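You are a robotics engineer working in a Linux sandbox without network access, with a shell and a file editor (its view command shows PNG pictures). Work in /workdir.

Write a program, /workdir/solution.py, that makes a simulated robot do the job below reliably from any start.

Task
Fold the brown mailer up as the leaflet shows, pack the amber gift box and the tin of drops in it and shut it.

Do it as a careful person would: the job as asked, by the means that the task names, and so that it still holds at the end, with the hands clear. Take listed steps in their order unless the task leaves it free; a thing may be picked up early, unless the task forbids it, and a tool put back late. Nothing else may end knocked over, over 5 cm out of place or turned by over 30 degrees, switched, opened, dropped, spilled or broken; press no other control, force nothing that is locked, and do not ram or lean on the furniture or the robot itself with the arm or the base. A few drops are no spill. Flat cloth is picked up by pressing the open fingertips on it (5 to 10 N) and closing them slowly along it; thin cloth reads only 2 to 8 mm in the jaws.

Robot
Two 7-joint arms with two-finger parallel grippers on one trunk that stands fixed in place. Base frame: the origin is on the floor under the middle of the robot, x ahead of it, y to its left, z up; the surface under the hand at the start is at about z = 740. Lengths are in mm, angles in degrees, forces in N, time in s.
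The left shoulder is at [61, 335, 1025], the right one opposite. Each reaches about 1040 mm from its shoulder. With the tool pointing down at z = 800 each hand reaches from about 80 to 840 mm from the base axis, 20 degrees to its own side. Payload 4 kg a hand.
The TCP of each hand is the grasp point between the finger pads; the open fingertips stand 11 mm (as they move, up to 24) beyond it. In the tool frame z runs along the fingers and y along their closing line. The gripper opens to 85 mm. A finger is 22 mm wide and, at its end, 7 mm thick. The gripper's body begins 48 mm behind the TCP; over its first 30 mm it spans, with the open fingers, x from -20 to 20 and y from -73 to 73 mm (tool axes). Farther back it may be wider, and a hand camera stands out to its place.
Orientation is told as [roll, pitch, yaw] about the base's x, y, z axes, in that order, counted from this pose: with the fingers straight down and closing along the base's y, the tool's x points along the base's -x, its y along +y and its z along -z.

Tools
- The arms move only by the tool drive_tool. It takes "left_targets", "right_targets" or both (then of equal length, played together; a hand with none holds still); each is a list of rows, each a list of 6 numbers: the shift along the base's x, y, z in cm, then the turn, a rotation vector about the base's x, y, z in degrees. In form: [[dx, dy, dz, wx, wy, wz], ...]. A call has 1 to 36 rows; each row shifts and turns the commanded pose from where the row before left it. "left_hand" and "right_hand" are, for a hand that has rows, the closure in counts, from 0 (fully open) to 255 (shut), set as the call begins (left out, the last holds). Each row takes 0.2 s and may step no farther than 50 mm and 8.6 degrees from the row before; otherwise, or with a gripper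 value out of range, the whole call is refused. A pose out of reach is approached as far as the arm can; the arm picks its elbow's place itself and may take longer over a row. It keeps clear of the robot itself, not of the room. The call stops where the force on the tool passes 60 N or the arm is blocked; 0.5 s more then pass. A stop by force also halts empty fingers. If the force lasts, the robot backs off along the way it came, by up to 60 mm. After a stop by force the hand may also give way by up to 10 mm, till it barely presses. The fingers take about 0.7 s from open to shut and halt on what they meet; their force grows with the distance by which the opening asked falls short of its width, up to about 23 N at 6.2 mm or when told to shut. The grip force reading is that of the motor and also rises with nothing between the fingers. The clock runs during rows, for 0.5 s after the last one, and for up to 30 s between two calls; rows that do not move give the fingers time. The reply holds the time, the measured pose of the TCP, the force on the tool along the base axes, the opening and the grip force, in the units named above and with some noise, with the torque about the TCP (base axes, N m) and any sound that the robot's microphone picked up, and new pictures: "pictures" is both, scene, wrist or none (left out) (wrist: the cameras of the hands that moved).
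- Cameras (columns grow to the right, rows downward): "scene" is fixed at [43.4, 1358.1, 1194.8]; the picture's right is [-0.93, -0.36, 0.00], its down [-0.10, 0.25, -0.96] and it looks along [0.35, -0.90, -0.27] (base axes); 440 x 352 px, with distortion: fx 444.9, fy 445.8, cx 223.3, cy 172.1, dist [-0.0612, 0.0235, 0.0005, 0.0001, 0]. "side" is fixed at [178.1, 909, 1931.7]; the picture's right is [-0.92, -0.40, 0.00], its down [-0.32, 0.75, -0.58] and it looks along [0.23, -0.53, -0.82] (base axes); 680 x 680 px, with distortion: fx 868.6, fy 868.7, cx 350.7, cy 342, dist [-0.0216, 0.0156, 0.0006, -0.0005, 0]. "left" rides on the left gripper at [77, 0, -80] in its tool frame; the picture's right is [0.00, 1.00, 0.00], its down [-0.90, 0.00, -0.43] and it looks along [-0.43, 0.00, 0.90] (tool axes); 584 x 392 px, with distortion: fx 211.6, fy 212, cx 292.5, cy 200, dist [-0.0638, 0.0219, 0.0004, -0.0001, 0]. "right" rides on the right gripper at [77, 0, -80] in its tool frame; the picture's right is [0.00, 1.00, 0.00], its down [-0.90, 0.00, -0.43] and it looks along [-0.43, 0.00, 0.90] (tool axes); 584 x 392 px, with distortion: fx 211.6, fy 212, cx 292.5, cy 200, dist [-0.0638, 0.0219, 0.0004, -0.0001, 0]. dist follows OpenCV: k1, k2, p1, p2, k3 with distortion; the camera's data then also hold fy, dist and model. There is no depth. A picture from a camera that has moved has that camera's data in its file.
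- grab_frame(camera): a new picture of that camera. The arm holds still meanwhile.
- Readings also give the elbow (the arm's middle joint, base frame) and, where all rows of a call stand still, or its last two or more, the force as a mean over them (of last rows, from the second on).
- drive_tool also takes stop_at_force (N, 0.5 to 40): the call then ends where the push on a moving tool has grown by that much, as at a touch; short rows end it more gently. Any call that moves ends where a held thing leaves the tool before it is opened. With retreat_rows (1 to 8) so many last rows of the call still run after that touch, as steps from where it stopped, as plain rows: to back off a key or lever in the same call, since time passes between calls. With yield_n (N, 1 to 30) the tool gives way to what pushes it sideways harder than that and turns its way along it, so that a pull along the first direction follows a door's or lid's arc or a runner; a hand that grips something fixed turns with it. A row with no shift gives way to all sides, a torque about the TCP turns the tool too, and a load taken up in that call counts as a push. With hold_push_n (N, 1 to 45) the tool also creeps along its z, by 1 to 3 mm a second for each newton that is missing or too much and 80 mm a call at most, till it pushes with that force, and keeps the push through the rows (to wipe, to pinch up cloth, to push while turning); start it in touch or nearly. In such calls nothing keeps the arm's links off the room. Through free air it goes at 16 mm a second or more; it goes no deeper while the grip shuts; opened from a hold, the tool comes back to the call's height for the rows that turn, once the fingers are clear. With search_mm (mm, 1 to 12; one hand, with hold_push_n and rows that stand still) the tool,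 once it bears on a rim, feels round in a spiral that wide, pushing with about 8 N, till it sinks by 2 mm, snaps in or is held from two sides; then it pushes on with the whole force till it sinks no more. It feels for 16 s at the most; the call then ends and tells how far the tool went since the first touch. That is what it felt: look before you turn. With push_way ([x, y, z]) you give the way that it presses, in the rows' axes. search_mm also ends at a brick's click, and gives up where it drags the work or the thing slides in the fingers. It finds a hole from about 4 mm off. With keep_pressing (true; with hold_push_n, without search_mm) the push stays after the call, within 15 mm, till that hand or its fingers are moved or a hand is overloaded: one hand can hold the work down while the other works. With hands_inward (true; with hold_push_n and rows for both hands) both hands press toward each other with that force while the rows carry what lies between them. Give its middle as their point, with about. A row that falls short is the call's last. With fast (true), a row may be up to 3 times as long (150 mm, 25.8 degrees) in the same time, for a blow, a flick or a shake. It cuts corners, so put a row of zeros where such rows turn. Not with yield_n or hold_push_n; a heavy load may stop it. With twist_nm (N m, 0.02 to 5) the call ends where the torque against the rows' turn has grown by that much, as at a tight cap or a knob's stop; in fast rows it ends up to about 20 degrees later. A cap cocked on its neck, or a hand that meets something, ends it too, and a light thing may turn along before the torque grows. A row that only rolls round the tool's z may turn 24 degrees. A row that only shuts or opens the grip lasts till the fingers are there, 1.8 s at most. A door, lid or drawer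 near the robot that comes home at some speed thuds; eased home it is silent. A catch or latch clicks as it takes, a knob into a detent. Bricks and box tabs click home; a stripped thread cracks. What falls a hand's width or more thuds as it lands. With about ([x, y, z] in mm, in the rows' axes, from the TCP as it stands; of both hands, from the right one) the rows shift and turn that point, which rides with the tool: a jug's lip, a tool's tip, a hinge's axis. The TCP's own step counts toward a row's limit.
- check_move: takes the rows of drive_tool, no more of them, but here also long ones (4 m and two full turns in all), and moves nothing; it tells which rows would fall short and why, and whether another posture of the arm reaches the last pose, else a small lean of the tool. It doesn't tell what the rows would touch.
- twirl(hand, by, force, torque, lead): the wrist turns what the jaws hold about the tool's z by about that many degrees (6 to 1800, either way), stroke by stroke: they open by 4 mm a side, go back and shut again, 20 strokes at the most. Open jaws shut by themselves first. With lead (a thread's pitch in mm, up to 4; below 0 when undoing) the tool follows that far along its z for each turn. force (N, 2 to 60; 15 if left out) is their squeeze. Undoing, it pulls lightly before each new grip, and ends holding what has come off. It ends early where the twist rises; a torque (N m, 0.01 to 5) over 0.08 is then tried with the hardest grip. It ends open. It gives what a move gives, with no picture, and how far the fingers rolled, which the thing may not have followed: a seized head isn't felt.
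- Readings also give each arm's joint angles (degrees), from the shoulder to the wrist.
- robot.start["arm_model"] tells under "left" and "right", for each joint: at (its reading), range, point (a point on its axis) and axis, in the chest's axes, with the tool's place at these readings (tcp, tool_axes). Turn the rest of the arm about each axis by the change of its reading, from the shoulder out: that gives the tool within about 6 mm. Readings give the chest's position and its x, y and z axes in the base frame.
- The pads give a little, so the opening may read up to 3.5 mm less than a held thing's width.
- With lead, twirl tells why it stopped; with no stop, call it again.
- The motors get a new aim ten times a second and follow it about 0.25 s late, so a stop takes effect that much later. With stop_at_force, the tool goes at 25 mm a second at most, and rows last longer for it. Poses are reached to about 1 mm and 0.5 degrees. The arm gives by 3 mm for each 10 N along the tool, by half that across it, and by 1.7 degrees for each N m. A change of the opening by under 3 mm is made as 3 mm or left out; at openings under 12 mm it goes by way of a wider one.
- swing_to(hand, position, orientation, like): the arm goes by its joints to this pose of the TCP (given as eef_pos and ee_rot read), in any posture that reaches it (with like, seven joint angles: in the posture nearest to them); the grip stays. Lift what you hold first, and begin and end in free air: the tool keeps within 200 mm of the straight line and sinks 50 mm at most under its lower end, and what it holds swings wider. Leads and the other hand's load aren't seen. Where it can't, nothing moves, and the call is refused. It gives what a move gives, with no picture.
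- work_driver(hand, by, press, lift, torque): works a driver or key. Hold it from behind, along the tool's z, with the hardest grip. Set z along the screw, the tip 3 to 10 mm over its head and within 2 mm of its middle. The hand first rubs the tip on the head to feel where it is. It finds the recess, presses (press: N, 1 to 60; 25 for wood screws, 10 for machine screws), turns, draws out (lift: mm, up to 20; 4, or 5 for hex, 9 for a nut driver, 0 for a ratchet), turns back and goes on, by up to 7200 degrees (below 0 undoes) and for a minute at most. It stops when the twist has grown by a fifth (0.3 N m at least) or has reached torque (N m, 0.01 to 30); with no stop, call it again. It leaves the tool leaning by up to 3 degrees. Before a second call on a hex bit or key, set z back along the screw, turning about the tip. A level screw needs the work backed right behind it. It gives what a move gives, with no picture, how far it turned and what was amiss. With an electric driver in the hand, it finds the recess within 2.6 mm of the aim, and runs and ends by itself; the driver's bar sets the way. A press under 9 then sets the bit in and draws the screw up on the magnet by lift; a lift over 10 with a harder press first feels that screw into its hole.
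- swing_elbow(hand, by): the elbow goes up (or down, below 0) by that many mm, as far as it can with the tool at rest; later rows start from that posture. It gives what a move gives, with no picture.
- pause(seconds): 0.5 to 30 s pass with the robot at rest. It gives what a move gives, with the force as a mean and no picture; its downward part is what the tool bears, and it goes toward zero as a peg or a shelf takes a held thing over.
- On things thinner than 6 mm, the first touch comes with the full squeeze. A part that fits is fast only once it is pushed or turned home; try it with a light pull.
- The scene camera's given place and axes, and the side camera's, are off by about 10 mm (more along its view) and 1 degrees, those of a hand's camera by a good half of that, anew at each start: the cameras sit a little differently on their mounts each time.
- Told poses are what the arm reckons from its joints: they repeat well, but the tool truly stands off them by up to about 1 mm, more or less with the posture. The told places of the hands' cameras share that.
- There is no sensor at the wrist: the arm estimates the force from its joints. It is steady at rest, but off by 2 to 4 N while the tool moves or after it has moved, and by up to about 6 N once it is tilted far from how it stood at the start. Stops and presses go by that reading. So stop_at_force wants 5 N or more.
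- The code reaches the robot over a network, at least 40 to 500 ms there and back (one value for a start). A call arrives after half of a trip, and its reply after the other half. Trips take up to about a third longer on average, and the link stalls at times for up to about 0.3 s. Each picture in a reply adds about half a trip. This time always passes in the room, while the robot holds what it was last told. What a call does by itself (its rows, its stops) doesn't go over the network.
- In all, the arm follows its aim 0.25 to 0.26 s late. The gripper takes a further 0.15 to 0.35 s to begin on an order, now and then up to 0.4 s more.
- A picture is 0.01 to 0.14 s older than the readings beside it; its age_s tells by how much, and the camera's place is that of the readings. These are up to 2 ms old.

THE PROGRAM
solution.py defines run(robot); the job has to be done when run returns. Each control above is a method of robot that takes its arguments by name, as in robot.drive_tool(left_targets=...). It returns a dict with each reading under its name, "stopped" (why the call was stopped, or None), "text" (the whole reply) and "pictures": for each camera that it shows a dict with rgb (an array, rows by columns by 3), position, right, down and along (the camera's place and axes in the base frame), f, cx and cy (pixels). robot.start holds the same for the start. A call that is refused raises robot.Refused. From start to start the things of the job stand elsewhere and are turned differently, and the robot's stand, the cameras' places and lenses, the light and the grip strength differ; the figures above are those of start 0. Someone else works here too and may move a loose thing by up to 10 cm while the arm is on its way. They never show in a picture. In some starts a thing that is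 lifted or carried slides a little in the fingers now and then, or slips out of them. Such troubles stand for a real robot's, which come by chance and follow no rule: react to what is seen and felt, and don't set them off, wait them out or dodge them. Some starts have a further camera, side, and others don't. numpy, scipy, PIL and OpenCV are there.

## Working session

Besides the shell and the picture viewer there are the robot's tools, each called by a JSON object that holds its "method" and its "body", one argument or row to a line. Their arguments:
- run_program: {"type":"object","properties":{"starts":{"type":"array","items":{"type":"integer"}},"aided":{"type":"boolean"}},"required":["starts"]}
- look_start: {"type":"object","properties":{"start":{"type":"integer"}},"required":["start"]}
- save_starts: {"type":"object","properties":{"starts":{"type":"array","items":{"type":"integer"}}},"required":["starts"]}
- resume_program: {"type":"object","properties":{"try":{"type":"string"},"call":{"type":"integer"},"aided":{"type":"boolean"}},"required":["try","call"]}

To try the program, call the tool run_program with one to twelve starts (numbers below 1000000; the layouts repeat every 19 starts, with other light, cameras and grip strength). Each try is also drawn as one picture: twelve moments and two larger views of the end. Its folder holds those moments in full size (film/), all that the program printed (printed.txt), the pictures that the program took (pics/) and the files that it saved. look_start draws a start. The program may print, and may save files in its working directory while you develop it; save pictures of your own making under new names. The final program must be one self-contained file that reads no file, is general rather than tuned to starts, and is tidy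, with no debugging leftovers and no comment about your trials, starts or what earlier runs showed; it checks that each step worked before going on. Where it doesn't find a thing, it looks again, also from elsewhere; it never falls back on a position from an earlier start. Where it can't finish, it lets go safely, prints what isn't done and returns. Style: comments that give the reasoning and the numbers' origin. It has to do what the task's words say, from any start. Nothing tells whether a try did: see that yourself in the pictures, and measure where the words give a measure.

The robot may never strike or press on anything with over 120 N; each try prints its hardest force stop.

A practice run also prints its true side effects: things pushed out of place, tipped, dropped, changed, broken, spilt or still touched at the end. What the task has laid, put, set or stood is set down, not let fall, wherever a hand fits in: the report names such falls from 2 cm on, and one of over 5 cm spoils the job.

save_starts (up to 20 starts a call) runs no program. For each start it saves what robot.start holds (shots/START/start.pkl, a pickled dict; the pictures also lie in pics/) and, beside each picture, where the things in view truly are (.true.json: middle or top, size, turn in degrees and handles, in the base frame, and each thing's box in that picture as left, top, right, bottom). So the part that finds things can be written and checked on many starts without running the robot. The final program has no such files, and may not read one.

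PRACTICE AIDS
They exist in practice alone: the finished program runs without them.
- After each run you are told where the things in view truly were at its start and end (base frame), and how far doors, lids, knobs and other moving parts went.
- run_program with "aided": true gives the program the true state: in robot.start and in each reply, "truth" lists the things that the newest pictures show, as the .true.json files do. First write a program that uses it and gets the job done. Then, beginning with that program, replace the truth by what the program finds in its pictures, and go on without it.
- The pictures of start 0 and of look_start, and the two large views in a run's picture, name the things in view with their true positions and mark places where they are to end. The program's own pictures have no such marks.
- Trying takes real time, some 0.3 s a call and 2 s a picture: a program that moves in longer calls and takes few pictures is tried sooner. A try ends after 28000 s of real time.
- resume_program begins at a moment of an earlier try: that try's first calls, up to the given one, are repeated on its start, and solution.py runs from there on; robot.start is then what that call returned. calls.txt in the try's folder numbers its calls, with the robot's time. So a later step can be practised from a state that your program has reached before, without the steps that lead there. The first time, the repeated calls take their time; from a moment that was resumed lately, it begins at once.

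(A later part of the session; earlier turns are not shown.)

```bash
cd /workdir; ls; cat /tmp/inj.py; tail -60 solution.py
```

```text
__pycache__
camlib.py
ed.py
fin
lg
lib0.py
lib1.py
main1.py
main2.py
mk
mkd
mont.py
pics
runs
shots
sim
sm
solution.py
st1.py
st2.py
st3.py
st3_ok.py
st4.py
st4_ok.py
st5.py
start0
t1.py
t2.py
t3.py
t4.py
t5.py
t6.py
t7.py
tools_sheet.py
view
orig=job.set_down; job.set_down=lambda i,p: orig(i,shifted(p,(-32 if i is GIFT_BOX else -46,0,0)))
job.views=[]; job.places[GIFT_BOX]=job.places[GIFT_BOX]+(0,-260,0)
o2=job.on_shutting_lid; n=[0]
def bad(*a):
    n[0]+=1
    if n[0]==1: raise Failed('injected')
    return o2(*a)
job.on_shutting_lid=bad
        for t in o.get('truth',[]): s.T[t['name']]=t
        s.now={t['name']:t for t in o.get('truth',[])}
    def angles(s): return {k:s.T['brown mailer '+n]['now'] for k,n in _KEY.items() if 'brown mailer '+n in s.T}
    def true(s):
        if 'brown mailer' not in s.T: return None
        t=s.T['brown mailer']; m=Mailer(*t['centre'][:2],wrap(t['yaw']+90)); m.fold.update(s.angles()); return m
    def __getattr__(s,name):
        def call(**k):
            try: o=getattr(s.r,name)(**k)
            except s.Refused as e: log('  REFUSED',name,_where(),str(e)[:200]); raise
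            s.n+=1; s.take(o); A={_SH[_KEY[k]]:v for k,v in s.angles().items()}
            a=' '.join('%s=%.0f'%(k,v) for k,v in A.items() if abs(v-s.shown.get(k,0))>2.5); s.shown.update({k:v for k,v in A.items() if abs(v-s.shown.get(k,0))>2.5})
            m=s.true(); p=''
            if m and (s.pos is None or np.abs(vec(m.x,m.y,m.turn*2)-s.pos).max()>2.5): s.pos=vec(m.x,m.y,m.turn*2); p='@%.0f,%.0f,%.0f'%(m.x,m.y,m.turn)
            x=[l[:200] for l in o.get('text','').split('\n') if 'reach' in l]+(['STOP '+o['stopped'][:150]] if o.get('stopped') else [])+(['HEARD '+str(o['heard'])] if 'heard' in o else [])
            f=' '.join('%s%.0f'%(NAME[h][0].upper(),np.linalg.norm(o[NAME[h]+'_contact_force'])) for h in NAME if np.linalg.norm(o.get(NAME[h]+'_contact_force',0))>9)
            log('%d [%.0f] %s%s'%(s.n,s.t,_where(),'' if name=='drive_tool' else '/'+name[:5]),p,a,f,'w%.1f/%.1f'%(o.get('left_grip_width',-1),o.get('right_grip_width',-1)),*x)
            if 'left_elbow' in o:
                with open('jl.txt','a') as f: _print(s.n,_where(),*[np.round(o[n+k]).astype(int).tolist() for n in NAME.values() for k in('_joint angles','_elbow','_eef_pos','_ee_rot')],sep='|',file=f)
            return o
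        return call
class DJob(Job):
    crutch=CRUTCH; pics={}
    def state(s): return dict(mailer=vars(s.mailer) if s.mailer else None,room=vars(s.room) if s.room else None,lane=s.lane,mounts=s.mounts,places={i.name:p for i,p in s.places.items()},packed=[i.name for i in s.packed],latched=s.latched,aim=s.arms.aim)
    def restore(s,d):
        I={i.name:i for i in(GIFT_BOX,TIN)}; s.mailer=Mailer(0,0); vars(s.mailer).update(d['mailer']); s.room=object.__new__(Room); vars(s.room).update(d['room'])
        s.lane,s.mounts,s.latched=d['lane'],d['mounts'],d['latched']; s.places={I[k]:v for k,v in d['places'].items()}; s.packed={I[k] for k in d['packed']}; s.arms.aim=d['aim']; s.arms.sync(*NAME)
    def take_views(s,pictures):
        pickle.dump(dict(pictures={k:dict(v) for k,v in pictures.items()},truth=s.robot.T,state=s.state(),where=_where()),open('v%03d.pkl'%s.robot.n,'wb')); return super().take_views(pictures)
    def locate(s,views,doubtful=()):
        t0=_time.process_time(); ok=super().locate(views,doubtful); t=s.robot.true(); m=s.mailer; dt=_time.process_time()-t0
        pickle.dump(doubtful,open('d%03d.pkl'%s.robot.n,'wb'))
        if t is None: log('   SEE',ok,'%.0f,%.0f,%.1f'%(m.x,m.y,m.turn),*['%s=%.0f'%(_SH[_KEY[k]],m.fold[k]) for k in doubtful],'cpu%.1f'%dt); return ok
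        e=wrap(vec(m.x-t.x,m.y-t.y,m.turn-t.turn)); fe={k:m.fold[k]-t.fold[k] for k in _KEY}
        log('   SEE',ok,np.round(e,1),*['%s%s=%.0f(%.0f)'%('?' if k in doubtful else '',_SH[_KEY[k]],m.fold[k],t.fold[k]) for k in _KEY if k in doubtful or abs(fe[k])>5],'cpu%.1f'%dt)
        if s.crutch and(not ok or np.abs(e[:2]).max()>6 or abs(e[2])>2.5 or any(abs(fe[k])>10 for k in doubtful)):
            log('   CRUTCH'); s.mailer=t; return True
        return ok
    def spot(s,item,views,near=None):
        t0=_time.process_time(); ok=super().spot(item,views,near); t=s.robot.T.get(item.name)
        log('   SPOT',item.name[:3],ok,np.round(s.places.get(item,0)),t and (t['centre'],t['yaw']),'cpu%.1f'%(_time.process_time()-t0)); return ok
    def inside(s,item):
        f=super().inside(item); t=s.robot.T.get(item.name); m=s.robot.true(); tr=None
        if t and m:
            u,v=rot(0,0,90-m.turn)[:2,:2]@(vec(*t['centre'][:2])-(m.x,m.y)); tr=vec(item.hand*u,v,t['yaw']-m.turn)
        log('   INSIDE',item.name[:3],None if f is None else np.round(f),None if tr is None else np.round(tr))
        if s.crutch and f is None and tr is not None and abs(tr[0])<100 and abs(tr[1])<60: log('   CRUTCH'); return tr
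        return f
def run(robot):
    job=DJob(Spy(robot)); steps=job.steps()
    if RESUME: job.restore(pickle.loads(_b64.b64decode(RESUME[1]))); job.robot.n=RESUME[2]; job.take_views(robot.start.get('pictures') or {}); exec(RESUME[3],dict(globals(),job=job,steps=steps))
    for number,(what,action) in enumerate(steps):
        if RESUME and number<RESUME[0] or number>UPTO: continue
        log('=== step',number,what,'call',job.robot.n); pickle.dump(job.state(),open('step%d.pkl'%number,'wb'))
        try: action()
        except (Failed,robot.Refused) as trouble:
            job.let_go(); print('Stopped: %s.'%trouble); return
        except Exception: log(traceback.format_exc()); _print('EXCEPTION'); return
        if number==0: log('ROOM',vars(job.room),job.lane,[np.round(m,1) for m in job.mounts.values()],np.round([job.mailer.x,job.mailer.y,job.mailer.turn],1))
    print('done')
```

```bash
cd /workdir; sed -n 1,420p fin/prog.py
```

```text
"""Fold a die-cut mailer, pack the gift box and the tin in it, and shut it.

Lengths are in mm, angles in degrees. The hands are numbered by the side of the mailer that they
work on: -1 left, +1 right. Places on the mailer are given from the middle of its base: u to the
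right (or a, outward on a hand's own side), v toward the lid, z up from the table.

The card springs back by about 40 % of a fold, so each panel that has to stand on its own is first
creased far beyond square. The hand cameras find the mailer by its outline against the blue table;
every step starts from a fresh look and is checked by the next one, by the jaws or by the tabs' click.
"""
import contextlib
import copy
import re

import cv2
import numpy as np
from scipy.spatial.transform import Rotation

LEFT, RIGHT = -1, 1
NAME = {LEFT: 'left', RIGHT: 'right'}
TABLE = 740.0


class Failed(Exception):
    """A step did not work; the message says what was seen or felt."""


def vec(*parts):
    return np.array(parts, float)


def unit(v):
    return v / np.maximum(1e-9, np.linalg.norm(v, axis=-1, keepdims=True))


def sin(angle):
    return np.sin(np.radians(angle))


def cos(angle):
    return np.cos(np.radians(angle))


def rot(*turn):
    """Matrix of a rotation vector."""
    return Rotation.from_rotvec(turn, degrees=True).as_matrix()


def wrap(angle):
    return (angle + 180) % 360 - 180


def span(start, end, step=8):
    """Even steps from start (left out) to end."""
    return np.linspace(start, end, max(1, int(np.ceil(abs(end - start) / step))) + 1)[1:]


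# ---------------------------------------------------------------------------------- the mailer
# The die cut, as measured on the flat blank. The creases lie in the middle of the 3 mm board.
HALF_BOARD = 1.5
HALF_LENGTH, HALF_WIDTH = 108.5, 66.7     # creases round the base
EAR_CREASE, WING_CREASE = 105.5, 97.0     # from the middle line
LID_HEIGHT, LID_WIDTH = 68.8, 130.0       # the lid's crease over the table; from it to the tuck's
SIDE_FLAP = 139.5                         # outer wall, wall top and inner wall, unfolded


def die_cut():
    """panel: (parent, a point on its crease, the crease's direction, outline), parents first."""
    def both_ways(half):
        return half + [(-u, v) for u, v in reversed(half)]

    panels = {
        'base': (None, (0, 0), (1, 0), both_ways([(108.5, -66.7), (108.5, 66.7)])),
        'front': ('base', (0, -66.7), (-1, 0), both_ways([(105.5, -135.3), (105.5, -66.7)])),
        'back': ('base', (0, 66.7), (1, 0), both_ways([(105.5, 66.7), (105.5, 134)])),
        'lid': ('back', (0, 134), (1, 0), both_ways([(97, 134), (97, 264)])),
        'tuck': ('lid', (0, 264), (1, 0), both_ways([(92, 264), (92, 306), (86, 320), (72, 326)]))}
    ear = [(105.5, 69.5), (163, 69.5), (167, 73), (167, 116), (145, 129), (105.5, 132.5)]
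    inner = [(183.1, 63), (248, 60), (248, 48), (251, 46), (251, 24), (248, 22)]
    wing = [(97, 258), (156, 238), (156, 191), (140, 167), (125, 150), (110, 139), (97, 136)]
    for h in NAME:
        for name, parent, outline in (
                ('front ear', 'front', [(a, -v) for a, v in ear]),
                ('back ear', 'back', ear),
                ('outer', 'base', [(108.5, -67), (176.5, -67), (176.5, 67), (108.5, 67)]),
                ('top', ('outer', h), [(176.5, -64), (183.1, -64), (183.1, 64), (176.5, 64)]),
                ('inner', ('top', h), inner + [(a, -v) for a, v in reversed(inner)]),
                ('wing', 'lid', wing)):
            panels[name, h] = (parent, (h * outline[0][0], 0), (0, -h), [(h * a, v) for a, v in outline])
    return panels


def rim_points(panels):
    """Points about 7 mm apart along all outlines: places, directions and their panel's number."""
    places, directions, owners = [], [], []
    for number, panel in enumerate(panels.values()):
        corners = [vec(u, v, HALF_BOARD) for u, v in panel[3]]
        for p, q in zip(corners, corners[1:] + corners[:1]):
            count = max(1, round(np.linalg.norm(q - p) / 7))
            places += [p + (q - p) * (i + 0.5) / count for i in range(count)]
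            directions += [unit(q - p)] * count
            owners += [number] * count
    return np.array(places), np.array(directions), np.array(owners)


PANELS = die_cut()
RIM, RIM_DIRECTION, RIM_OWNER = rim_points(PANELS)


class Mailer:
    """Where the mailer lies (turn 0: lid away from the robot) and how far each crease is folded."""

    def __init__(self, x, y, turn=0.0):
        self.x, self.y, self.turn = x, y, turn
        self.fold = dict.fromkeys(PANELS, 0.0)

    def moved(self, x, y, turn):
        other = copy.deepcopy(self)
        other.x, other.y, other.turn = x, y, turn
        return other

    def way(self, h, a, v, z):
        """A direction on side h, in the base frame."""
        return rot(0, 0, self.turn - 90) @ vec(h * a, v, z)

    def at(self, h, a, v, z):
        return vec(self.x, self.y, TABLE) + self.way(h, a, v, z)

    def rims(self):
        """The outline points in the base frame, with their directions and their panels' normals."""
        frames = {None: (rot(0, 0, self.turn - 90), vec(self.x, self.y, TABLE))}
        for name, (parent, point, axis, _) in PANELS.items():
            outer, origin = frames[parent]
            turn, pivot = rot(*vec(*axis, 0) * self.fold[name]), vec(*point, HALF_BOARD)
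            frames[name] = (outer @ turn, origin + outer @ (pivot - turn @ pivot))
        turns, origins = (np.array([frames[name][i] for name in PANELS])[RIM_OWNER] for i in (0, 1))
        return (np.einsum('nij,nj->ni', turns, RIM) + origins,
                np.einsum('nij,nj->ni', turns, RIM_DIRECTION), turns[:, :, 2])


# -------------------------------------------------------------------------------------- seeing
def sample(image, pixels):
    """Bilinear look-up of an array of pixels; zero outside the picture."""
    return cv2.remap(image, pixels.astype(np.float32), None, cv2.INTER_LINEAR)


def ground(x0, x1, y0, y1, step, z):
    """A level grid of points; rows run along x, columns along y."""
    return np.stack(np.meshgrid(np.arange(x0, x1, step), np.arange(y0, y1, step), [z], indexing='ij'), -1)[:, :, 0]


class View:
    """A hand camera's picture without its distortion, sorted into card, table and the rest.

    mount is that camera's error: a turn (3), a shift (3), and how many pixels its blur adds to card.
    """

    def __init__(self, picture, mount):
        self.mount = mount
        self.position = np.array(picture['position'], float)
        self.axes = np.array([picture[k] for k in ('right', 'down', 'along')], float)
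        self.focus, self.middle = vec(picture['f'], picture['fy']), vec(picture['cx'], picture['cy'])
        lens = np.array([[self.focus[0], 0, self.middle[0]], [0, self.focus[1], self.middle[1]], [0, 0, 1]])
        rgb = cv2.undistort(np.asarray(picture['rgb'], np.float32), lens, np.array(picture['dist'], float))
        self.red, self.green, self.blue = cv2.split(cv2.GaussianBlur(rgb, (0, 0), 0.7))
        self.warmth = self.red - self.blue
        # Card is warm and the table cool under any colour cast; the gripper is too dark to be either.
        hue = self.warmth / (self.red + self.blue + 20)
        self.card = ((hue > 0.12) & (self.red > 60)).astype(np.float32)
        self.table = ((hue < -0.02) & (self.blue > 35)).astype(np.float32)
        self.votes = self.card - self.table

    def pixel(self, points):
        local = ((points - self.position) @ self.axes.T - self.mount[3:6]) @ rot(*self.mount[:3])
        return local[..., :2] / np.maximum(local[..., 2:], 10) * self.focus + self.middle

    def confine(self, room):
        """Only what has the free table behind it may vote: wall, floor and leaflet are brown too."""
        rows, columns = np.indices(self.votes.shape)
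        rays = np.dstack([(np.dstack([columns, rows]) - self.middle) / self.focus, np.ones(rows.shape)]) @ self.axes
        hits = self.position + rays * ((TABLE - self.position[2]) / np.minimum(rays[..., 2:], -1e-3))
        self.votes = (self.card - self.table) * room.holds(hits[..., 0], hits[..., 1], 15)
        return self

    def silhouette(self, mailer):
        points, _, normals = mailer.rims()
        mask = np.zeros(self.card.shape, np.uint8)
        for face in (-HALF_BOARD, 0, HALF_BOARD):
            pixels = np.round(np.clip(self.pixel(points + face * normals), -4000, 4000) * 8).astype(np.int32)
            for number in range(len(PANELS)):
                cv2.fillPoly(mask, [pixels[RIM_OWNER == number]], 1, shift=3)
        return mask.astype(np.float32)

    def edges(self, mailer, reach):
        """Look across the expected silhouette, reach pixels each way, for a step from card to table.

        Gives the outline points that found one, their outward normals, the pixels where they ought
        to lie, and the number of points that the picture contradicts.
        """
        points, directions, normals = mailer.rims()
        pixels = self.pixel(points)
        across = unit(self.pixel(points + directions) - pixels) @ np.array([[0, 1], [-1, 0]])
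        thickness = np.abs(np.sum((self.pixel(points + HALF_BOARD * normals) - pixels) * across, -1))
        which = np.tile(np.arange(len(points)), 2)
        outward = np.vstack([across, -across])
        steps = np.arange(-reach - 4, reach + 5)
        lines = pixels[which, None] + outward[:, None] * (thickness[which, None] + steps)[..., None]
        middle = reach + 4
        exposed = sample(1 - self.silhouette(mailer), lines[:, middle + 2:middle + 5]).min(1) > 0.7
        if not exposed.any():
            return which[exposed], outward[exposed], outward[exposed], 0
        which, outward, lines = which[exposed], outward[exposed], lines[exposed]
        votes = sample(self.votes, lines[:, [middle - 3, middle + 3]])
        against = np.sum((votes[:, 0] < -0.5) | (votes[:, 1] > 0.5))
        drop = np.maximum(0, -np.gradient(sample(self.warmth, lines), axis=1))
        merit = (drop[:, 3:-3] * (sample(self.card, lines)[:, :-6] > 0.5) * (sample(self.table, lines)[:, 6:] > 0.5)
                 / (1 + (2 * steps[3:-3] / reach) ** 2))
        window = merit.argmax(1)[:, None] + np.arange(1, 6)
        weights = np.take_along_axis(drop, window, 1) + 1e-6
        offset = np.sum(weights * steps[window], 1) / weights.sum(1)
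        found = merit.max(1) > 1
        return which[found], outward[found], (pixels[which] + outward * offset[:, None])[found], against


def search(views, mailer, reach, step, turns):
    """Coarse search: the place within reach, and the turn, at which most of the mailer is seen as card."""
    points = mailer.moved(0, 0, 0).rims()[0]
    centres = np.array([points[RIM_OWNER == number].mean(0) for number in range(len(PANELS))])
    points = (0.85 * points + 0.15 * centres[RIM_OWNER])[::5]
    shifts = ground(-reach, reach + 1, -reach, reach + 1, step, 0).reshape(-1, 3) + vec(mailer.x, mailer.y, 0)
    best = []
    for turn in mailer.turn + np.asarray(turns, float):
        placed = shifts[:, None] + points @ rot(0, 0, turn).T
        votes = sum(sample(0.4 * np.maximum(view.votes, 0) - view.table, view.pixel(placed)).sum(1) for view in views)
        best.append((votes.max(), *shifts[votes.argmax(), :2], wrap(turn)))
    return mailer.moved(*max(best)[1:])


def scan(views, mailer, panel, angles):
    """The fold of a panel, out of angles, at which the silhouette covers most card and least table.

    A panel that shows no difference keeps the fold that was expected.
    """
    trial = copy.deepcopy(mailer)

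    def merit(angle):
        trial.fold[panel] = angle
        covered = sum(np.sum(view.silhouette(trial) * view.votes) for view in views)
        return covered - 2 * abs(angle - mailer.fold[panel])

    return max([mailer.fold[panel], *angles], key=merit)


def fit(views, mailer, panels=(), mounts=()):
    """Robust least squares on the silhouette's edges, for the place, the given panels' folds and the
    given cameras' mount errors. Gives the mailer and the share of its silhouette that agrees."""
    mailer = copy.deepcopy(mailer)
    start = np.concatenate([[mailer.x, mailer.y, mailer.turn], [mailer.fold[p] for p in panels], *mounts])
    # The spreads keep what the pictures don't show near what was expected. The mounts' are the robot's data.
    spread = vec(40, 40, 10, *[6] * len(panels), *[0.6, 0.6, 0.6, 6, 6, 6, 0.5] * len(mounts))

    def misses(values, edges):
        mailer.x, mailer.y, mailer.turn = values[:3]
        mailer.fold.update(zip(panels, values[3:]))
        for mount, part in zip(mounts, values[3 + len(panels):].reshape(-1, 7)):
            mount[:] = part
        points = mailer.rims()[0]
        return np.concatenate([np.sum((view.pixel(points[which]) - aim) * outward, -1) + view.mount[6]
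                               for view, (which, outward, aim, _) in zip(views, edges)])

    values = start.copy()
    for reach in (18, 14, 10, 7, 5, 4, 4):
        edges = [view.edges(mailer, reach) for view in views]
        miss = misses(values, edges)
        slopes = np.array([misses(values + 0.1 * e, edges) - miss for e in np.eye(len(values))]).T / 0.1
        change = np.zeros(len(values))
        for _ in range(4):
            weight = 0.25 / (1 + ((miss + slopes @ change) / (reach / 4)) ** 2)
            change = np.linalg.solve(slopes.T * weight @ slopes + np.diag(spread ** -2),
                                     (start - values) / spread ** 2 - slopes.T * weight @ miss)
        values += change
        miss = misses(values, edges)
    agreeing = np.sum(np.abs(miss) < 2)
    # The added 10 keeps a handful of points from passing for a good match.
    return mailer, agreeing / (agreeing + sum(e[3] for e in edges) + 10)


class Room:
    """The free part of the table: from its near edge to the leaflet's stand, from the windbreak on
    its right to its left edge. It is read from views of the flat blank and the table round it."""

    def __init__(self, views, mailer):
        grid = ground(100, 1200, -1000, 1000, 5, TABLE)
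        xs, ys = grid[:, 0, 0], grid[0, :, 1]
        pixels = [view.pixel(grid) for view in views]
        blue = sum(sample(view.table, p) for view, p in zip(views, pixels)) > 0.9
        blue = cv2.morphologyEx(blue.astype(np.uint8), cv2.MORPH_OPEN, np.ones((3, 3)))
        _, parts, sizes, _ = cv2.connectedComponentsWithStats(blue)
        if len(sizes) < 2:
            raise Failed('the table was not seen')
        blue = parts == 1 + sizes[1:, cv2.CC_STAT_AREA].argmax()
        self.near = np.median(xs[blue.argmax(0)][blue.any(0)])
        rows = blue[(xs > self.near + 30) & (xs < self.near + 400)]
        self.right, self.left = np.median(ys[rows.argmax(1)]), np.median(ys[::-1][rows[:, ::-1].argmax(1)])
        # The stand is the large patch on the table that no view shows blue, other than the blank.
        cover = ~blue & (grid[..., 0] > self.near + 300) & (grid[..., 1] > self.right + 40) & (grid[..., 1] < self.left - 40)
        cover &= sum(sample(np.float32(view.green > 90) * (1 - view.silhouette(mailer)), p)
                     for view, p in zip(views, pixels)) > 1.5
        cover = cv2.morphologyEx(cover.astype(np.uint8), cv2.MORPH_OPEN, np.ones((9, 25)))
        self.far = xs[cover.any(1).argmax()] if cover.any() else xs[blue.any(1)].max()

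    def holds(self, x, y, margin):
        return (x > self.near + margin) & (x < self.far - margin) & (y > self.right + margin) & (y < self.left - margin)


class Item:
    """A thing to pack: its width in the jaws, its height, its hand, and its place (a, v) in the mailer."""

    def __init__(self, name, width, height, hand, place, is_round):
        self.name, self.width, self.height = name, width, height
        self.hand, self.place, self.is_round = hand, place, is_round

    def pattern(self, turn, step, background):
        """How warm its top looks from above, with a margin of background round it."""
        x, y = np.moveaxis(ground(-50, 50.1, -50, 50.1, step, 0) @ rot(0, 0, turn), -1, 0)[:2]
        if self.is_round:
            face = np.where(np.hypot(x, y) < 27, 2.0, background)
            mask = np.hypot(x, y) < 40
        else:
            # Navy, with a light border, an amber oval at one end and lettering at the other.
            beyond = np.maximum(np.abs(x) - 37.5, np.abs(y) - 25)
            face = np.select([beyond > 0, beyond > -3, np.hypot((x - 19) / 9, y / 12) < 1,
                              (np.abs(x + 13) < 17) & (np.abs(y + 5) < 6)], [background, 0.9, 2.0, 0.9], 0.4)
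            mask = beyond < 9
        return cv2.GaussianBlur(face.astype(np.float32), (0, 0), 1.5 / step), mask.astype(np.float32)

    def match(self, view, box, step, turns, floor, allowed):
        grid = ground(box[0] - 50, box[1] + 50, box[2] - 50, box[3] + 50, step, TABLE + floor + self.height)
        pixels = view.pixel(grid)
        # On card the tin stands out by its red, not by its warmth.
        top = sample(view.red - view.green if self.is_round else view.warmth, pixels)
        background = (1.0 if self.is_round else 1.6) if floor else 0.0
        best = []
        for turn in [0] if self.is_round else turns:
            face, mask = self.pattern(turn, step, background)
            score = np.nan_to_num(cv2.matchTemplate(top, face, cv2.TM_CCOEFF_NORMED, mask=mask), posinf=0, neginf=0)
            gain = cv2.matchTemplate(top, face, cv2.TM_CCOEFF, mask=mask) / (mask.sum() * face[mask > 0].var())
            x, y = np.moveaxis(grid[:score.shape[0], :score.shape[1], :2] + 50, -1, 0)
            score *= (gain > 12) * allowed(x, y)
            i = score.argmax()
            best.append((score.flat[i], x.flat[i], y.flat[i], turn))
        return max(best)

    def find(self, views, box, allowed, floor=0):
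        """Its place and turn within box (x from, to, y from, to) and where allowed, or None.
        floor is the height of the card that it stands on, if any."""
        best = [(0, 0, 0, 0)]
        for view in views:
            score, x, y, turn = self.match(view, box, 100 / 30, range(0, 360, 15), floor, allowed)
            if score > 0.5:
                best.append(self.match(view, (x - 6, x + 6, y - 6, y + 6), 1, turn + np.arange(-12, 13, 2), floor, allowed))
        score, x, y, turn = max(best)
        return vec(x, y, turn) if score > (0.8 if self.is_round else 0.62) else None


# Side by side, clear of the wings (a > 92), the tuck's sweep (v < -45) and each other's jaws.
GIFT_BOX = Item('amber gift box', 50, 22, LEFT, (35, 12), False)
TIN = Item('tin of drops', 54, 20, RIGHT, (36, 20), True)


# -------------------------------------------------------------------------------------- moving
# A pose is [x, y, z of the TCP, lean (a level rotation vector, x and y), yaw]. Yaw runs on past 180,
# so that rows between two poses turn the way that the wrist can.
FINGERS_DOWN = np.diag([-1.0, 1.0, -1.0])
SHUT_TIP = (0, 0, 24)      # the end of the shut fingers in the tool frame; it is 22 by 14 mm
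SHUT, OPEN = 0, 85         # openings
SHOULDER = {h: vec(61, -h * 335, 1025) for h in NAME}


def tool_axes(pose):
    return rot(pose[3], pose[4], 0) @ rot(0, 0, pose[5]) @ FINGERS_DOWN


def make_pose(position, turn, near_yaw):
    """The pose for a rotation matrix counted from fingers down, with its yaw closest to near_yaw."""
    lean = unit(np.cross([0, 0, 1], turn[:, 2])) * np.degrees(np.arccos(min(1, turn[2, 2])))
    upright = rot(*-lean) @ turn
    yaw = np.degrees(np.arctan2(upright[1, 0], upright[0, 0]))
    return vec(*position, lean[0], lean[1], near_yaw + wrap(yaw - near_yaw))


def turned(pose, point, turn):
    """A pose after a rigid turn (rotation vector) about a point."""
    matrix = rot(*turn)
    return make_pose(point + matrix @ (pose[:3] - point), matrix @ tool_axes(pose) @ FINGERS_DOWN, pose[5] + turn[2])


def shifted(pose, shift):
    return pose + vec(*shift, 0, 0, 0)


def raised(pose, height):
    return shifted(pose, (0, 0, height))


def drawn_back(pose, distance):
    return shifted(pose, -distance * tool_axes(pose)[:, 2])


def leaning(position, yaw, lean):
    """A pose whose top leans toward its own camera; at a lean of -25 the camera looks straight down."""
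    x, y, _ = rot(0, 0, yaw) @ vec(-lean, 0, 0)
    return vec(*position, -y, x, yaw)


def tip_reach(opening):
    """How far the fingertips stand beyond the TCP: they swing on 57 mm links, from 11 (open) to 24 (shut)."""
    return np.sqrt(57.1 ** 2 - (opening / 2 - 5) ** 2) - 32.9
```

```bash
cd /workdir; sed -n 420,900p fin/prog.py
```

```text
def posture(h, pose, swivel):
    """Joint angles and elbow for a pose, with the elbow swung outward by swivel from its highest place.
    From the arm model: upper arm 421, forearm 314, wrist centre 310 behind the TCP."""
    axes = tool_axes(pose)
    tool, shoulder, up = axes[:, 2], SHOULDER[h], vec(0, 0, 1)
    to_wrist = pose[:3] - 310 * tool - shoulder
    length, along = min(np.linalg.norm(to_wrist), 733), unit(to_wrist)
    foot = (421 ** 2 - 314 ** 2 + length ** 2) / (2 * length)
    high = unit(up - along * along[2])
    upper = unit(foot * along + np.sqrt(421 ** 2 - foot ** 2) * (cos(swivel) * high + h * sin(swivel) * np.cross(along, high)))
    fore = unit(length * along - 421 * upper)
    hinges = [unit(np.cross(p, q)) for p, q in ((up, upper), (upper, fore), (fore, tool))]

    def bend(p, q):
        return np.arccos(np.clip(p @ q, -1, 1))

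    def roll(p, q, axis):
        return -h * np.arctan2(np.cross(p, q) @ axis, p @ q)

    joints = [h * np.arctan2(upper[1], upper[0]), bend(upper, up), roll(hinges[0], hinges[1], upper), bend(upper, fore),
              roll(hinges[1], hinges[2], fore), bend(fore, tool), roll(np.cross(tool, hinges[2]), axes[:, 0], tool)]
    return np.degrees(joints), shoulder + 421 * upper


class Arms:
    """Drives the hands through absolute poses, and keeps what they felt and heard."""

    def __init__(self, robot):
        self.robot, self.reply = robot, robot.start
        self.aim = {h: vec(0, 0, 0, 0, 0, -90 * h) for h in NAME}
        self.pressing = set()      # hands whose push the robot keeps up by itself
        self.carrying = False
        self.clicks = 0
        self.sync(*NAME)

    def note(self, reply):
        self.reply = reply
        self.clicks += str(reply.get('heard', '')).count('click')

    def sync(self, *hands):
        """Take the measured pose as the commanded one: true in free air and after a stop."""
        for h in hands:
            turn = Rotation.from_euler('xyz', self.reply[NAME[h] + '_ee_rot'], degrees=True).as_matrix()
            self.aim[h] = make_pose(self.reply[NAME[h] + '_eef_pos'], turn, self.aim[h][5])

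    def opening(self, h):
        return self.reply[NAME[h] + '_grip_width']

    def wait(self, seconds):
        self.note(self.robot.pause(seconds=seconds))

    def steps(self, h, poses, step, turn):
        """The poses from the commanded one on, filled in so that no row is longer than step and turn."""
        steps, last = [], self.aim[h]
        for pose in poses:
            change = pose - last
            count = max(np.linalg.norm(change[:3]) / step, (np.linalg.norm(change[3:5]) + abs(change[5])) / turn)
            steps += list(np.linspace(last, pose, max(1, int(np.ceil(count - 1e-6))) + 1)[1:])
            last = pose
        return steps

    def move(self, ways, jaws=None, step=45, **options):
        """Play each hand's poses (ways), with the openings (jaws) set as they begin."""
        step, turn = (100, 24) if options.get('fast') else (step, 8.4)
        todo = {h: self.steps(h, poses, step, turn) for h, poses in ways.items()}
        self.pressing -= set(ways)
        while any(todo.values()):
            count = min(36, max(map(len, todo.values())))
            call = {NAME[h] + '_hand': int(np.clip(3 * (85.2 - width), 0, 255)) for h, width in (jaws or {}).items()}
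            for h, steps in todo.items():
                poses = [self.aim[h]] + steps[:count]
                poses += poses[-1:] * (count + 1 - len(poses))
                call[NAME[h] + '_targets'] = [
                    [*((q - p)[:3] / 10).tolist(),
                     *Rotation.from_matrix(tool_axes(q) @ tool_axes(p).T).as_rotvec(degrees=True).tolist()]
                    for p, q in zip(poses, poses[1:])]
                self.aim[h] = poses[-1]
            self.note(self.robot.drive_tool(**call, **options))
            stopped = self.reply['stopped'] or ''
            if 'left the tool' in stopped and not self.carrying:
                # Card that slides out between spread fingers ends a call too, and takes the push off
                # both hands: go on from that row, and have a holding hand push again.
                row = re.search(r'row (\d+)', stopped)
                done = int(row.group(1)) if row else count
                rest = {h: todo.get(h, [])[done:] or [self.aim[h]] for h in NAME if h not in self.pressing}
                self.sync(*rest)
                todo = {h: self.steps(h, poses, step, turn) for h, poses in rest.items()}
            elif stopped:
                self.sync(*NAME)
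                raise Failed(stopped)
            elif 'out of reach' in self.reply['text']:
                wanted = dict(self.aim)
                self.sync(*todo)
                if any(np.linalg.norm(wanted[h][:3] - self.aim[h][:3]) > 6 for h in todo):
                    raise Failed('a pose is out of reach')
                return
            else:
                todo = {h: steps[count:] for h, steps in todo.items()}

    def set_jaws(self, h, width, rows=3):
        """Open or shut one hand where it stands. The fingers start up to 0.75 s late and take 0.7 s."""
        self.move({h: [self.aim[h]] * rows}, {h: width})

    def press_down(self, h, force):
        self.move({h: [self.aim[h]] * 6}, hold_push_n=force, push_way=[0, 0, -1], keep_pressing=True)
        self.pressing.add(h)

    def rise(self, h, height):
        self.move({h: [raised(self.aim[h], height)]})
        self.sync(h)

    def swing(self, h, pose, swivel):
        """Go to a pose in a chosen posture. Rows keep the posture that they begin with, so this is
        what keeps the joints off their stops, and the right elbow off the windbreak, in what follows."""
        angles = Rotation.from_matrix(tool_axes(pose) @ FINGERS_DOWN).as_euler('xyz', degrees=True)
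        for change in (0, -15, 10):
            try:
                self.note(self.robot.swing_to(hand=NAME[h], position=pose[:3].tolist(), orientation=angles.tolist(),
                                              like=posture(h, pose, swivel + change)[0].tolist()))
            except self.robot.Refused:
                continue
            self.aim[h] = pose.copy()
            if not self.reply['stopped']:
                return
            self.sync(*NAME)
            break
        raise Failed('the %s arm found no way to its pose' % NAME[h])

    def reach(self, poses, swivel, **options):
        """Take the hands up and over to poses in free air: by rows, or by a swing if that would
        twist a joint by more than a quarter turn."""
        # Rows let an elbow sink outward bit by bit; on the right that would end at the windbreak.
        sunk = posture(RIGHT, self.aim[RIGHT], swivel)[1][2] - self.reply['right_elbow'][2]
        if sunk > 20:
            with contextlib.suppress(self.robot.Refused):
                self.note(self.robot.swing_elbow(hand='right', by=float(sunk)))
        twisted = [h for h, pose in poses.items()
                   if np.abs(posture(h, pose, swivel)[0] - self.reply[NAME[h] + '_joint angles']).max() > 90]
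        ways = {h: [raised(self.aim[h], max(0, TABLE + 200 - self.aim[h][2])),
                    vec(*pose[:3], *self.aim[h][3:]) if h in twisted else pose] for h, pose in poses.items()}
        if twisted:
            self.move(ways, fast=True)
            for h in twisted:
                self.swing(h, poses[h], swivel)
            ways = {h: [pose] for h, pose in poses.items()}
        self.move(ways, fast=True, **options)


# ------------------------------------------------------------------------------------- the job
def on_lid(a, r, depth=0.0, closing=0.0):
    """(a, v, z) of a point r up the lid and depth inside it, with the back wall square and the lid
    closed by that angle."""
    return vec(a, HALF_WIDTH - r * sin(closing) - depth * cos(closing), LID_HEIGHT + r * cos(closing) - depth * sin(closing))


class Job:
    def __init__(self, robot):
        self.robot, self.arms = robot, Arms(robot)
        self.mounts = {h: np.zeros(7) for h in NAME}
        self.mailer = self.room = self.lane = None
        self.views = []
        self.places = {}       # item: x, y, turn where it was last seen on the table
        self.packed = set()
        self.latched = set()   # sides whose tabs are in their slots
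        self.holder = RIGHT    # the hand that holds the mailer down; it lets go last

    # ---- poses

    def pose(self, h, a, v, z, out=0, back=0, spin=0, tip=SHUT_TIP, normal=None):
        """Hand h with the tool point tip at (a, v, z). Its top leans outward and toward the lid by out
        and back; spin 0 puts its camera to the front, 90 inward, 180 to the back. With normal, the
        shut fingers touch a face with that normal by their nearest corner."""
        lean = self.mailer.way(h, out, back, 0)
        pose = vec(0, 0, 0, -lean[1], lean[0], self.mailer.turn - h * spin)
        axes = tool_axes(pose)
        if normal is not None:
            toward = np.clip(-6 * axes.T @ self.mailer.way(h, *normal), -1, 1)
            tip = (11 * toward[0], 6 * toward[1], SHUT_TIP[2])
        pose[:3] = self.mailer.at(h, a, v, z) - axes @ tip
        return pose

    def behind_wall(self, h, a, side, fold, r, out, back, spin=0, overlap=0):
        """Shut fingers on the outer face of the front (side -1) or back (+1) wall, r from its crease.
        With overlap their flank lies on the wall's edge, and their tip that far under it."""
        v = side * (HALF_WIDTH + r * cos(fold) + HALF_BOARD * sin(fold))
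        z = HALF_BOARD + r * sin(fold) - HALF_BOARD * cos(fold)
        if overlap:
            return self.pose(h, a, v, z, out, back, spin, tip=(side * 11, 0, SHUT_TIP[2] - overlap))
        return self.pose(h, a, v, z, out, back, spin, normal=(0, side * sin(fold), -cos(fold)))

    def on_wing(self, h, back, lid, wing=0, away=0, r=72, out=45):
        """Jaws on a wing, r up the lid, or drawn back from there by away; the creases folded that far."""
        m = self.mailer
        across = m.way(RIGHT, 1, 0, 0)
        pose = drawn_back(self.pose(h, *on_lid(WING_CREASE + 27, r), out, 0, 90), away)
        pose = turned(pose, m.at(h, *on_lid(WING_CREASE, 0)), (0, 0, -h * wing))
        pose = turned(pose, m.at(h, *on_lid(0, 0)), lid * across)
        return turned(pose, m.at(h, 0, HALF_WIDTH, HALF_BOARD), (back - 90) * across)

    def travel(self, h, a, v, z, jaws):
        """Go through free air without turning the hand, to where a swing is clear of the mailer."""
        self.arms.move({h: [vec(*self.pose(h, a, v, z)[:3], *self.arms.aim[h][3:])]}, {h: jaws}, fast=True)

    def hold_down(self, h, a, v, out, force, high=80, meanwhile=None):
        """Pin the card to the table. Its creases take up to 0.4 N m, far more than its weight gives."""
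        def over(z):
            return self.pose(h, a, v, 3 + z, out, normal=(0, 0, 1))

        self.holder = h
        self.arms.move({h: [over(high), over(14)], **(meanwhile or {})}, {h: SHUT})
        self.arms.move({h: [over(-8)]}, step=11)
        self.arms.press_down(h, force)

    def pinch(self, h, what):
        """Shut the jaws on one thickness of the board."""
        self.arms.set_jaws(h, SHUT, 4)
        if not 1.2 < self.arms.opening(h) < 7:
            raise Failed('the jaws read %.1f mm on the %s' % (self.arms.opening(h), what))

    def let_go(self):
        """Open what is spread or holds card, and draw each hand back the way that its fingers point."""
        self.arms.carrying = False
        for h in (-self.holder, self.holder):
            try:
                width = self.arms.opening(h)
                if width > 1:
                    self.arms.set_jaws(h, min(OPEN, width + 25))
                self.arms.move({h: [drawn_back(self.arms.aim[h], 90)]}, step=15)
                self.arms.sync(h)
            except (Failed, self.robot.Refused) as trouble:
                print('while letting go:', trouble)

    # ---- looking

    def take_views(self, pictures):
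        self.views = [View(pictures[NAME[h]], self.mounts[h]) for h in NAME if NAME[h] in pictures]
        return [view.confine(self.room) for view in self.views] if self.room else self.views

    def locate(self, views, doubtful=()):
        """Update the mailer from views, searching wider each time. doubtful: panels that may stand
        anywhere. Panels that lie on the table or are locked keep their fold and fix the place."""
        loose = ['lid', 'tuck', ('wing', LEFT), ('wing', RIGHT)] if self.mailer.fold['back'] or doubtful else []
        if len(self.latched) < 2:
            for wall in ('front', 'back'):
                if self.mailer.fold[wall] or wall in doubtful:
                    loose += [wall] + [(wall + ' ear', h) for h in NAME if h not in self.latched]
        loose += [panel for panel in doubtful if panel not in loose]
        for area in (None, (40, 8, range(-12, 13, 4)), (150, 15, range(-45, 46, 9))):
            mailer = search(views, self.mailer, *area) if area else self.mailer
            if doubtful:
                mailer = fit(views, mailer, loose)[0]
                for panel in doubtful:
                    mailer.fold[panel] = scan(views, mailer, panel, range(0, 101, 5))
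            mailer, agreement = fit(views, mailer, loose)
            if agreement > 0.7:
                self.mailer = mailer
                return True
        return False

    def look(self, *doubtful):
        """Find the mailer from beside both its ends, over the top of its wings; failing that, from higher."""
        for side, ahead, height, spin in ((200, 0, 260, 20), (230, -50, 340, 50), (170, 30, 380, 20)):
            x = np.clip(self.mailer.x + ahead, 380, 560)
            y = max(self.mailer.y, self.room.right + 480)
            poses = {h: leaning((x, y - h * side, TABLE + height), -h * spin, 0) for h in NAME}
            try:
                self.arms.reach(poses, 15, pictures='wrist')
            except Failed as trouble:
                print('looking:', trouble)
                continue
            self.arms.sync(*NAME)
            if self.locate(self.take_views(self.arms.reply['pictures']), doubtful):
                return
        raise Failed('the mailer was not recognised')

    def grab_view(self, h):
        return self.take_views(self.robot.grab_frame(camera=NAME[h])['pictures'])

    def glance(self, h, *doubtful):
        """Update the mailer from one hand's camera, wherever that hand stands."""
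        return self.locate(self.grab_view(h), doubtful)

    def survey(self):
        """Find the blank, the table's free part and the items. Each camera sees the blank from three
        headings, which tells the errors of its mount apart from the blank's place."""
        stations = ((420, 200, 1010, 170, -10), (540, 230, 1010, 95, -20), (430, 230, 1080, 20, 0))
        views = []
        for lift in (0, 60):
            poses = [{h: leaning((x, -h * y, z + lift), -h * spin, lean) for h in NAME} for x, y, z, spin, lean in stations]
            # One arm may have to get out of the other's way first.
            waiting = [LEFT, RIGHT]
            for attempt in range(4):
                try:
                    if waiting:
                        self.arms.swing(waiting[0], poses[0][waiting[0]], -5)
                        waiting.pop(0)
                except Failed:
                    waiting.reverse()
            for pose in poses:
                self.arms.move({h: [pose[h]] for h in NAME}, {LEFT: OPEN, RIGHT: OPEN}, fast=True, pictures='wrist')
                views += self.take_views(self.arms.reply['pictures'])
            views = views[-6:]
            # With its three long arms the blank matches roughly at several turns: refine one guess a sector.
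            guesses = [search(views, Mailer(460, 0, turn), 300, 25, range(-24, 25, 12)) for turn in range(0, 360, 60)]
            fits = [fit(views, search(views, guess, 24, 8, range(-9, 10, 3))) for guess in guesses]
            mailer, agreement = fit(views, max(fits, key=lambda pair: pair[1])[0], mounts=list(self.mounts.values()))
            if agreement > 0.7:
                break
        else:
            raise Failed('the blank was not found')
        self.mailer, self.room = mailer, Room(views, mailer)
        # The y at which the work is done. The right arm needs 590 mm between it and the windbreak;
        # beyond 80 it no longer reaches the lid.
        self.lane = float(np.clip(self.room.right + 590, 45, 80))
        for item in (GIFT_BOX, TIN):
            self.spot(item, views)

    def spot(self, item, views, near=None):
        """Note where an item stands on the table: anywhere, or within 140 mm of near."""
        room = self.room
        box = (room.near, room.far, room.right, room.left)
        if near is not None:
            box = (near[0] - 140, near[0] + 140, near[1] - 140, near[1] + 140)
        place = item.find(views, box, lambda x, y: room.holds(x, y, 10))
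        if place is not None:
            self.places[item] = place
        return place is not None

    def until(self, what, done, act, *doubtful, tries=3):
        """Act and look until a step is done."""
        for _ in range(tries):
            if done():
                return
            try:
                act()
            except Failed as trouble:
                print('%s: %s' % (what, trouble))
                self.let_go()
            self.look(*doubtful)
        if not done():
            raise Failed(what + ' did not work')

    def fold_until(self, what, panel, angle, act, tries=3):
        self.until(what, lambda: self.mailer.fold[panel] >= angle, act, panel, tries=tries)

    # ---- the items

    def grasp_pose(self, item, x, y, yaw, height, lean=12):
        """Jaws across an item that is height over the table, their tips 7 mm over its foot. The lean
        keeps the hand clear of the upright lid when it sets the item down."""
        return leaning((x, y, TABLE + height + 7 + tip_reach(item.width)), yaw, lean)

    def over_item(self, item, height):
        """The gift box is taken across its width, the tin with the camera away from the windbreak.
        Close to the shoulder the hand has to turn round, or lean further, for the elbow to fold enough."""
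        h, (x, y, turn) = item.hand, self.places[item]
        spin = (-h * turn - 15) % 180 + 15
        spins = (90, 180) if item.is_round else [s for s in (spin, spin + 180) if s < 290]
        poses = [self.grasp_pose(item, x, y, -h * s, 0, lean) for lean in (12, 20, 28) for s in spins]
        return raised(min(poses, key=lambda pose: max(138, posture(h, pose, 15)[0][3])), height)

    def seek(self, item):
        """Find an item on the table: in the last views, from over its last place, or along its side."""
        h, room = item.hand, self.room
        if self.spot(item, self.views, self.places.get(item)):
            return
        stations = [self.places[item][:2]] if item in self.places else []
        stations += [(x, self.lane - h * side) for side in (300, 480) for x in (380, 560)]
        for x, y in stations:
            pose = leaning((np.clip(x, 330, 600), np.clip(y, room.right + 220, 640), TABLE + 300), -h * 90, -15)
            self.arms.move({h: [raised(self.arms.aim[h], pose[2] - self.arms.aim[h][2])]}, fast=True)
            self.arms.swing(h, pose, 10)
            if self.spot(item, self.grab_view(h)):
                return
        raise Failed('the %s was not found' % item.name)

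    def pick(self, item):
        h, arms = item.hand, self.arms
        self.holder = -h
        self.seek(item)
        high = self.over_item(item, 170)
        arms.move({h: [vec(*(0.4 * arms.aim[h][:2] + 0.6 * high[:2]), TABLE + 260, *arms.aim[h][3:])]}, {h: OPEN}, fast=True)
        arms.swing(h, high, 15)
        # Someone may move it meanwhile, and a finger that lands on its edge would flip it: the fingers go
        # down round it only once a look with their tips 9 mm over its top finds it where expected.
        for height in (150, *[item.height + 2] * 4):
            expected = self.places[item]
            arms.move({h: [self.over_item(item, height)]}, pictures='wrist')
            if not self.spot(item, self.take_views(arms.reply['pictures']), expected):
                raise Failed('the %s is no longer there' % item.name)
            if height < 150 and np.linalg.norm((self.places[item] - expected)[:2]) < 6:
                break
        else:
            raise Failed('the %s is not where it was seen' % item.name)
        arms.move({h: [self.over_item(item, 0)]}, stop_at_force=12)
        # 5 mm short of its width: a firm hold that does not crush, and a reading that tells it is there.
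        arms.set_jaws(h, item.width - 5, 5)
        self.check_held(item)
        arms.carrying = True

    def check_held(self, item):
        if not -3.5 < self.arms.opening(item.hand) - item.width < 4:
            raise Failed('the jaws read %.1f mm on the %s' % (self.arms.opening(item.hand), item.name))

    def set_down(self, item, pose):
        h, arms = item.hand, self.arms
        arms.move({h: [raised(pose, 8)]})
        self.check_held(item)
        arms.move({h: [raised(pose, -1)]}, step=5)
        arms.carrying = False
        arms.set_jaws(h, item.width + 9, 4)
        arms.move({h: [raised(pose, 90)]})

    def is_clear(self, x, y, route, margin=0):
        """Whether an item there is out of the way of the hands, which reach 340 mm to each side at
        table height, and of the mailer along its route."""
        rims = np.vstack([mailer.rims()[0][::3, :2] for mailer in route])
        return abs(y - self.lane) > 400 + margin and np.linalg.norm(rims - (x, y), axis=1).min() > 70 + margin

    def make_room(self, route):
        """Stand the items aside where they are in the way."""
        room = self.room
        for item in (GIFT_BOX, TIN):
            if item in self.places:
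                self.spot(item, self.views, self.places[item])
            spots = [(x, self.lane - item.hand * side) for x in range(400, 601, 50) for side in range(430, 700, 40)]
            spots = [p for p in spots if room.holds(*p, 60) and p[1] > room.right + 110 and self.is_clear(*p, route, 20)]

            def done():
                return not spots or item in self.places and self.is_clear(*self.places[item][:2], route)

            def stand_aside():
                self.pick(item)
                x, y = min(spots, key=lambda p: np.linalg.norm(p - self.places[item][:2]))
                held = self.arms.aim[item.hand]
                pose = vec(x, y, *held[2:])
                self.arms.move({item.hand: [raised(held, 15), raised(pose, 15)]})
                self.set_down(item, pose)
                self.places[item][:2] = x, y

            self.until('standing the %s aside' % item.name, done, stand_aside, tries=4)

    def inside(self, item):
        """Where the last views show an item in the mailer: (a, v, turn against its length), or None."""
        m, h = self.mailer, item.hand

        def local(x, y):
            u, v = rot(0, 0, 90 - m.turn)[:2, :2] @ np.array([np.ravel(x) - m.x, np.ravel(y) - m.y])
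            return u.reshape(np.shape(x)), v.reshape(np.shape(x))

        def on_floor(x, y):
            u, v = local(x, y)
            return (np.abs(u) < 80) & (np.abs(v) < 45)

        place = item.find(self.views, (m.x - 60, m.x + 60, m.y - 90, m.y + 90), on_floor, floor=3)
        if place is not None:
            u, v = local(*place[:2])
            return vec(h * u, v, place[2] - m.turn)

    def pack(self, item):
        """Carry an item in, low until the side wall so that a slip does no harm, and see that it lies
        clear of where the wings and the tuck go. One that slipped inside is slid to its place."""
        h, arms = item.hand, self.arms

        def held_at(a, v, height):
            return self.grasp_pose(item, *self.mailer.at(h, a, v, 0)[:2], self.mailer.turn, height)

        def carry_in():
            self.pick(item)
            a, v = item.place
            arms.move({h: [raised(arms.aim[h], 15), held_at(200, -15, 15), held_at(165, -15, 90), held_at(a, v - 12, 90),
                           held_at(a, v, 60)]})
            self.set_down(item, held_at(a, v, 3))

        def slide(a, v):
            lean = np.clip(-a / 4, -18, 18), np.clip(-v / 2.5 - 8, -22, 8)
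            arms.move({h: [self.pose(h, a, -10, 130, *lean)]}, {h: SHUT})
            arms.move({h: [self.pose(h, a, v, 45, *lean), self.pose(h, a, v, item.height - 1, *lean)]}, step=12)
            arms.move({h: [self.pose(h, *item.place, item.height - 1, *lean)]}, step=8)
            arms.rise(h, 90)
```

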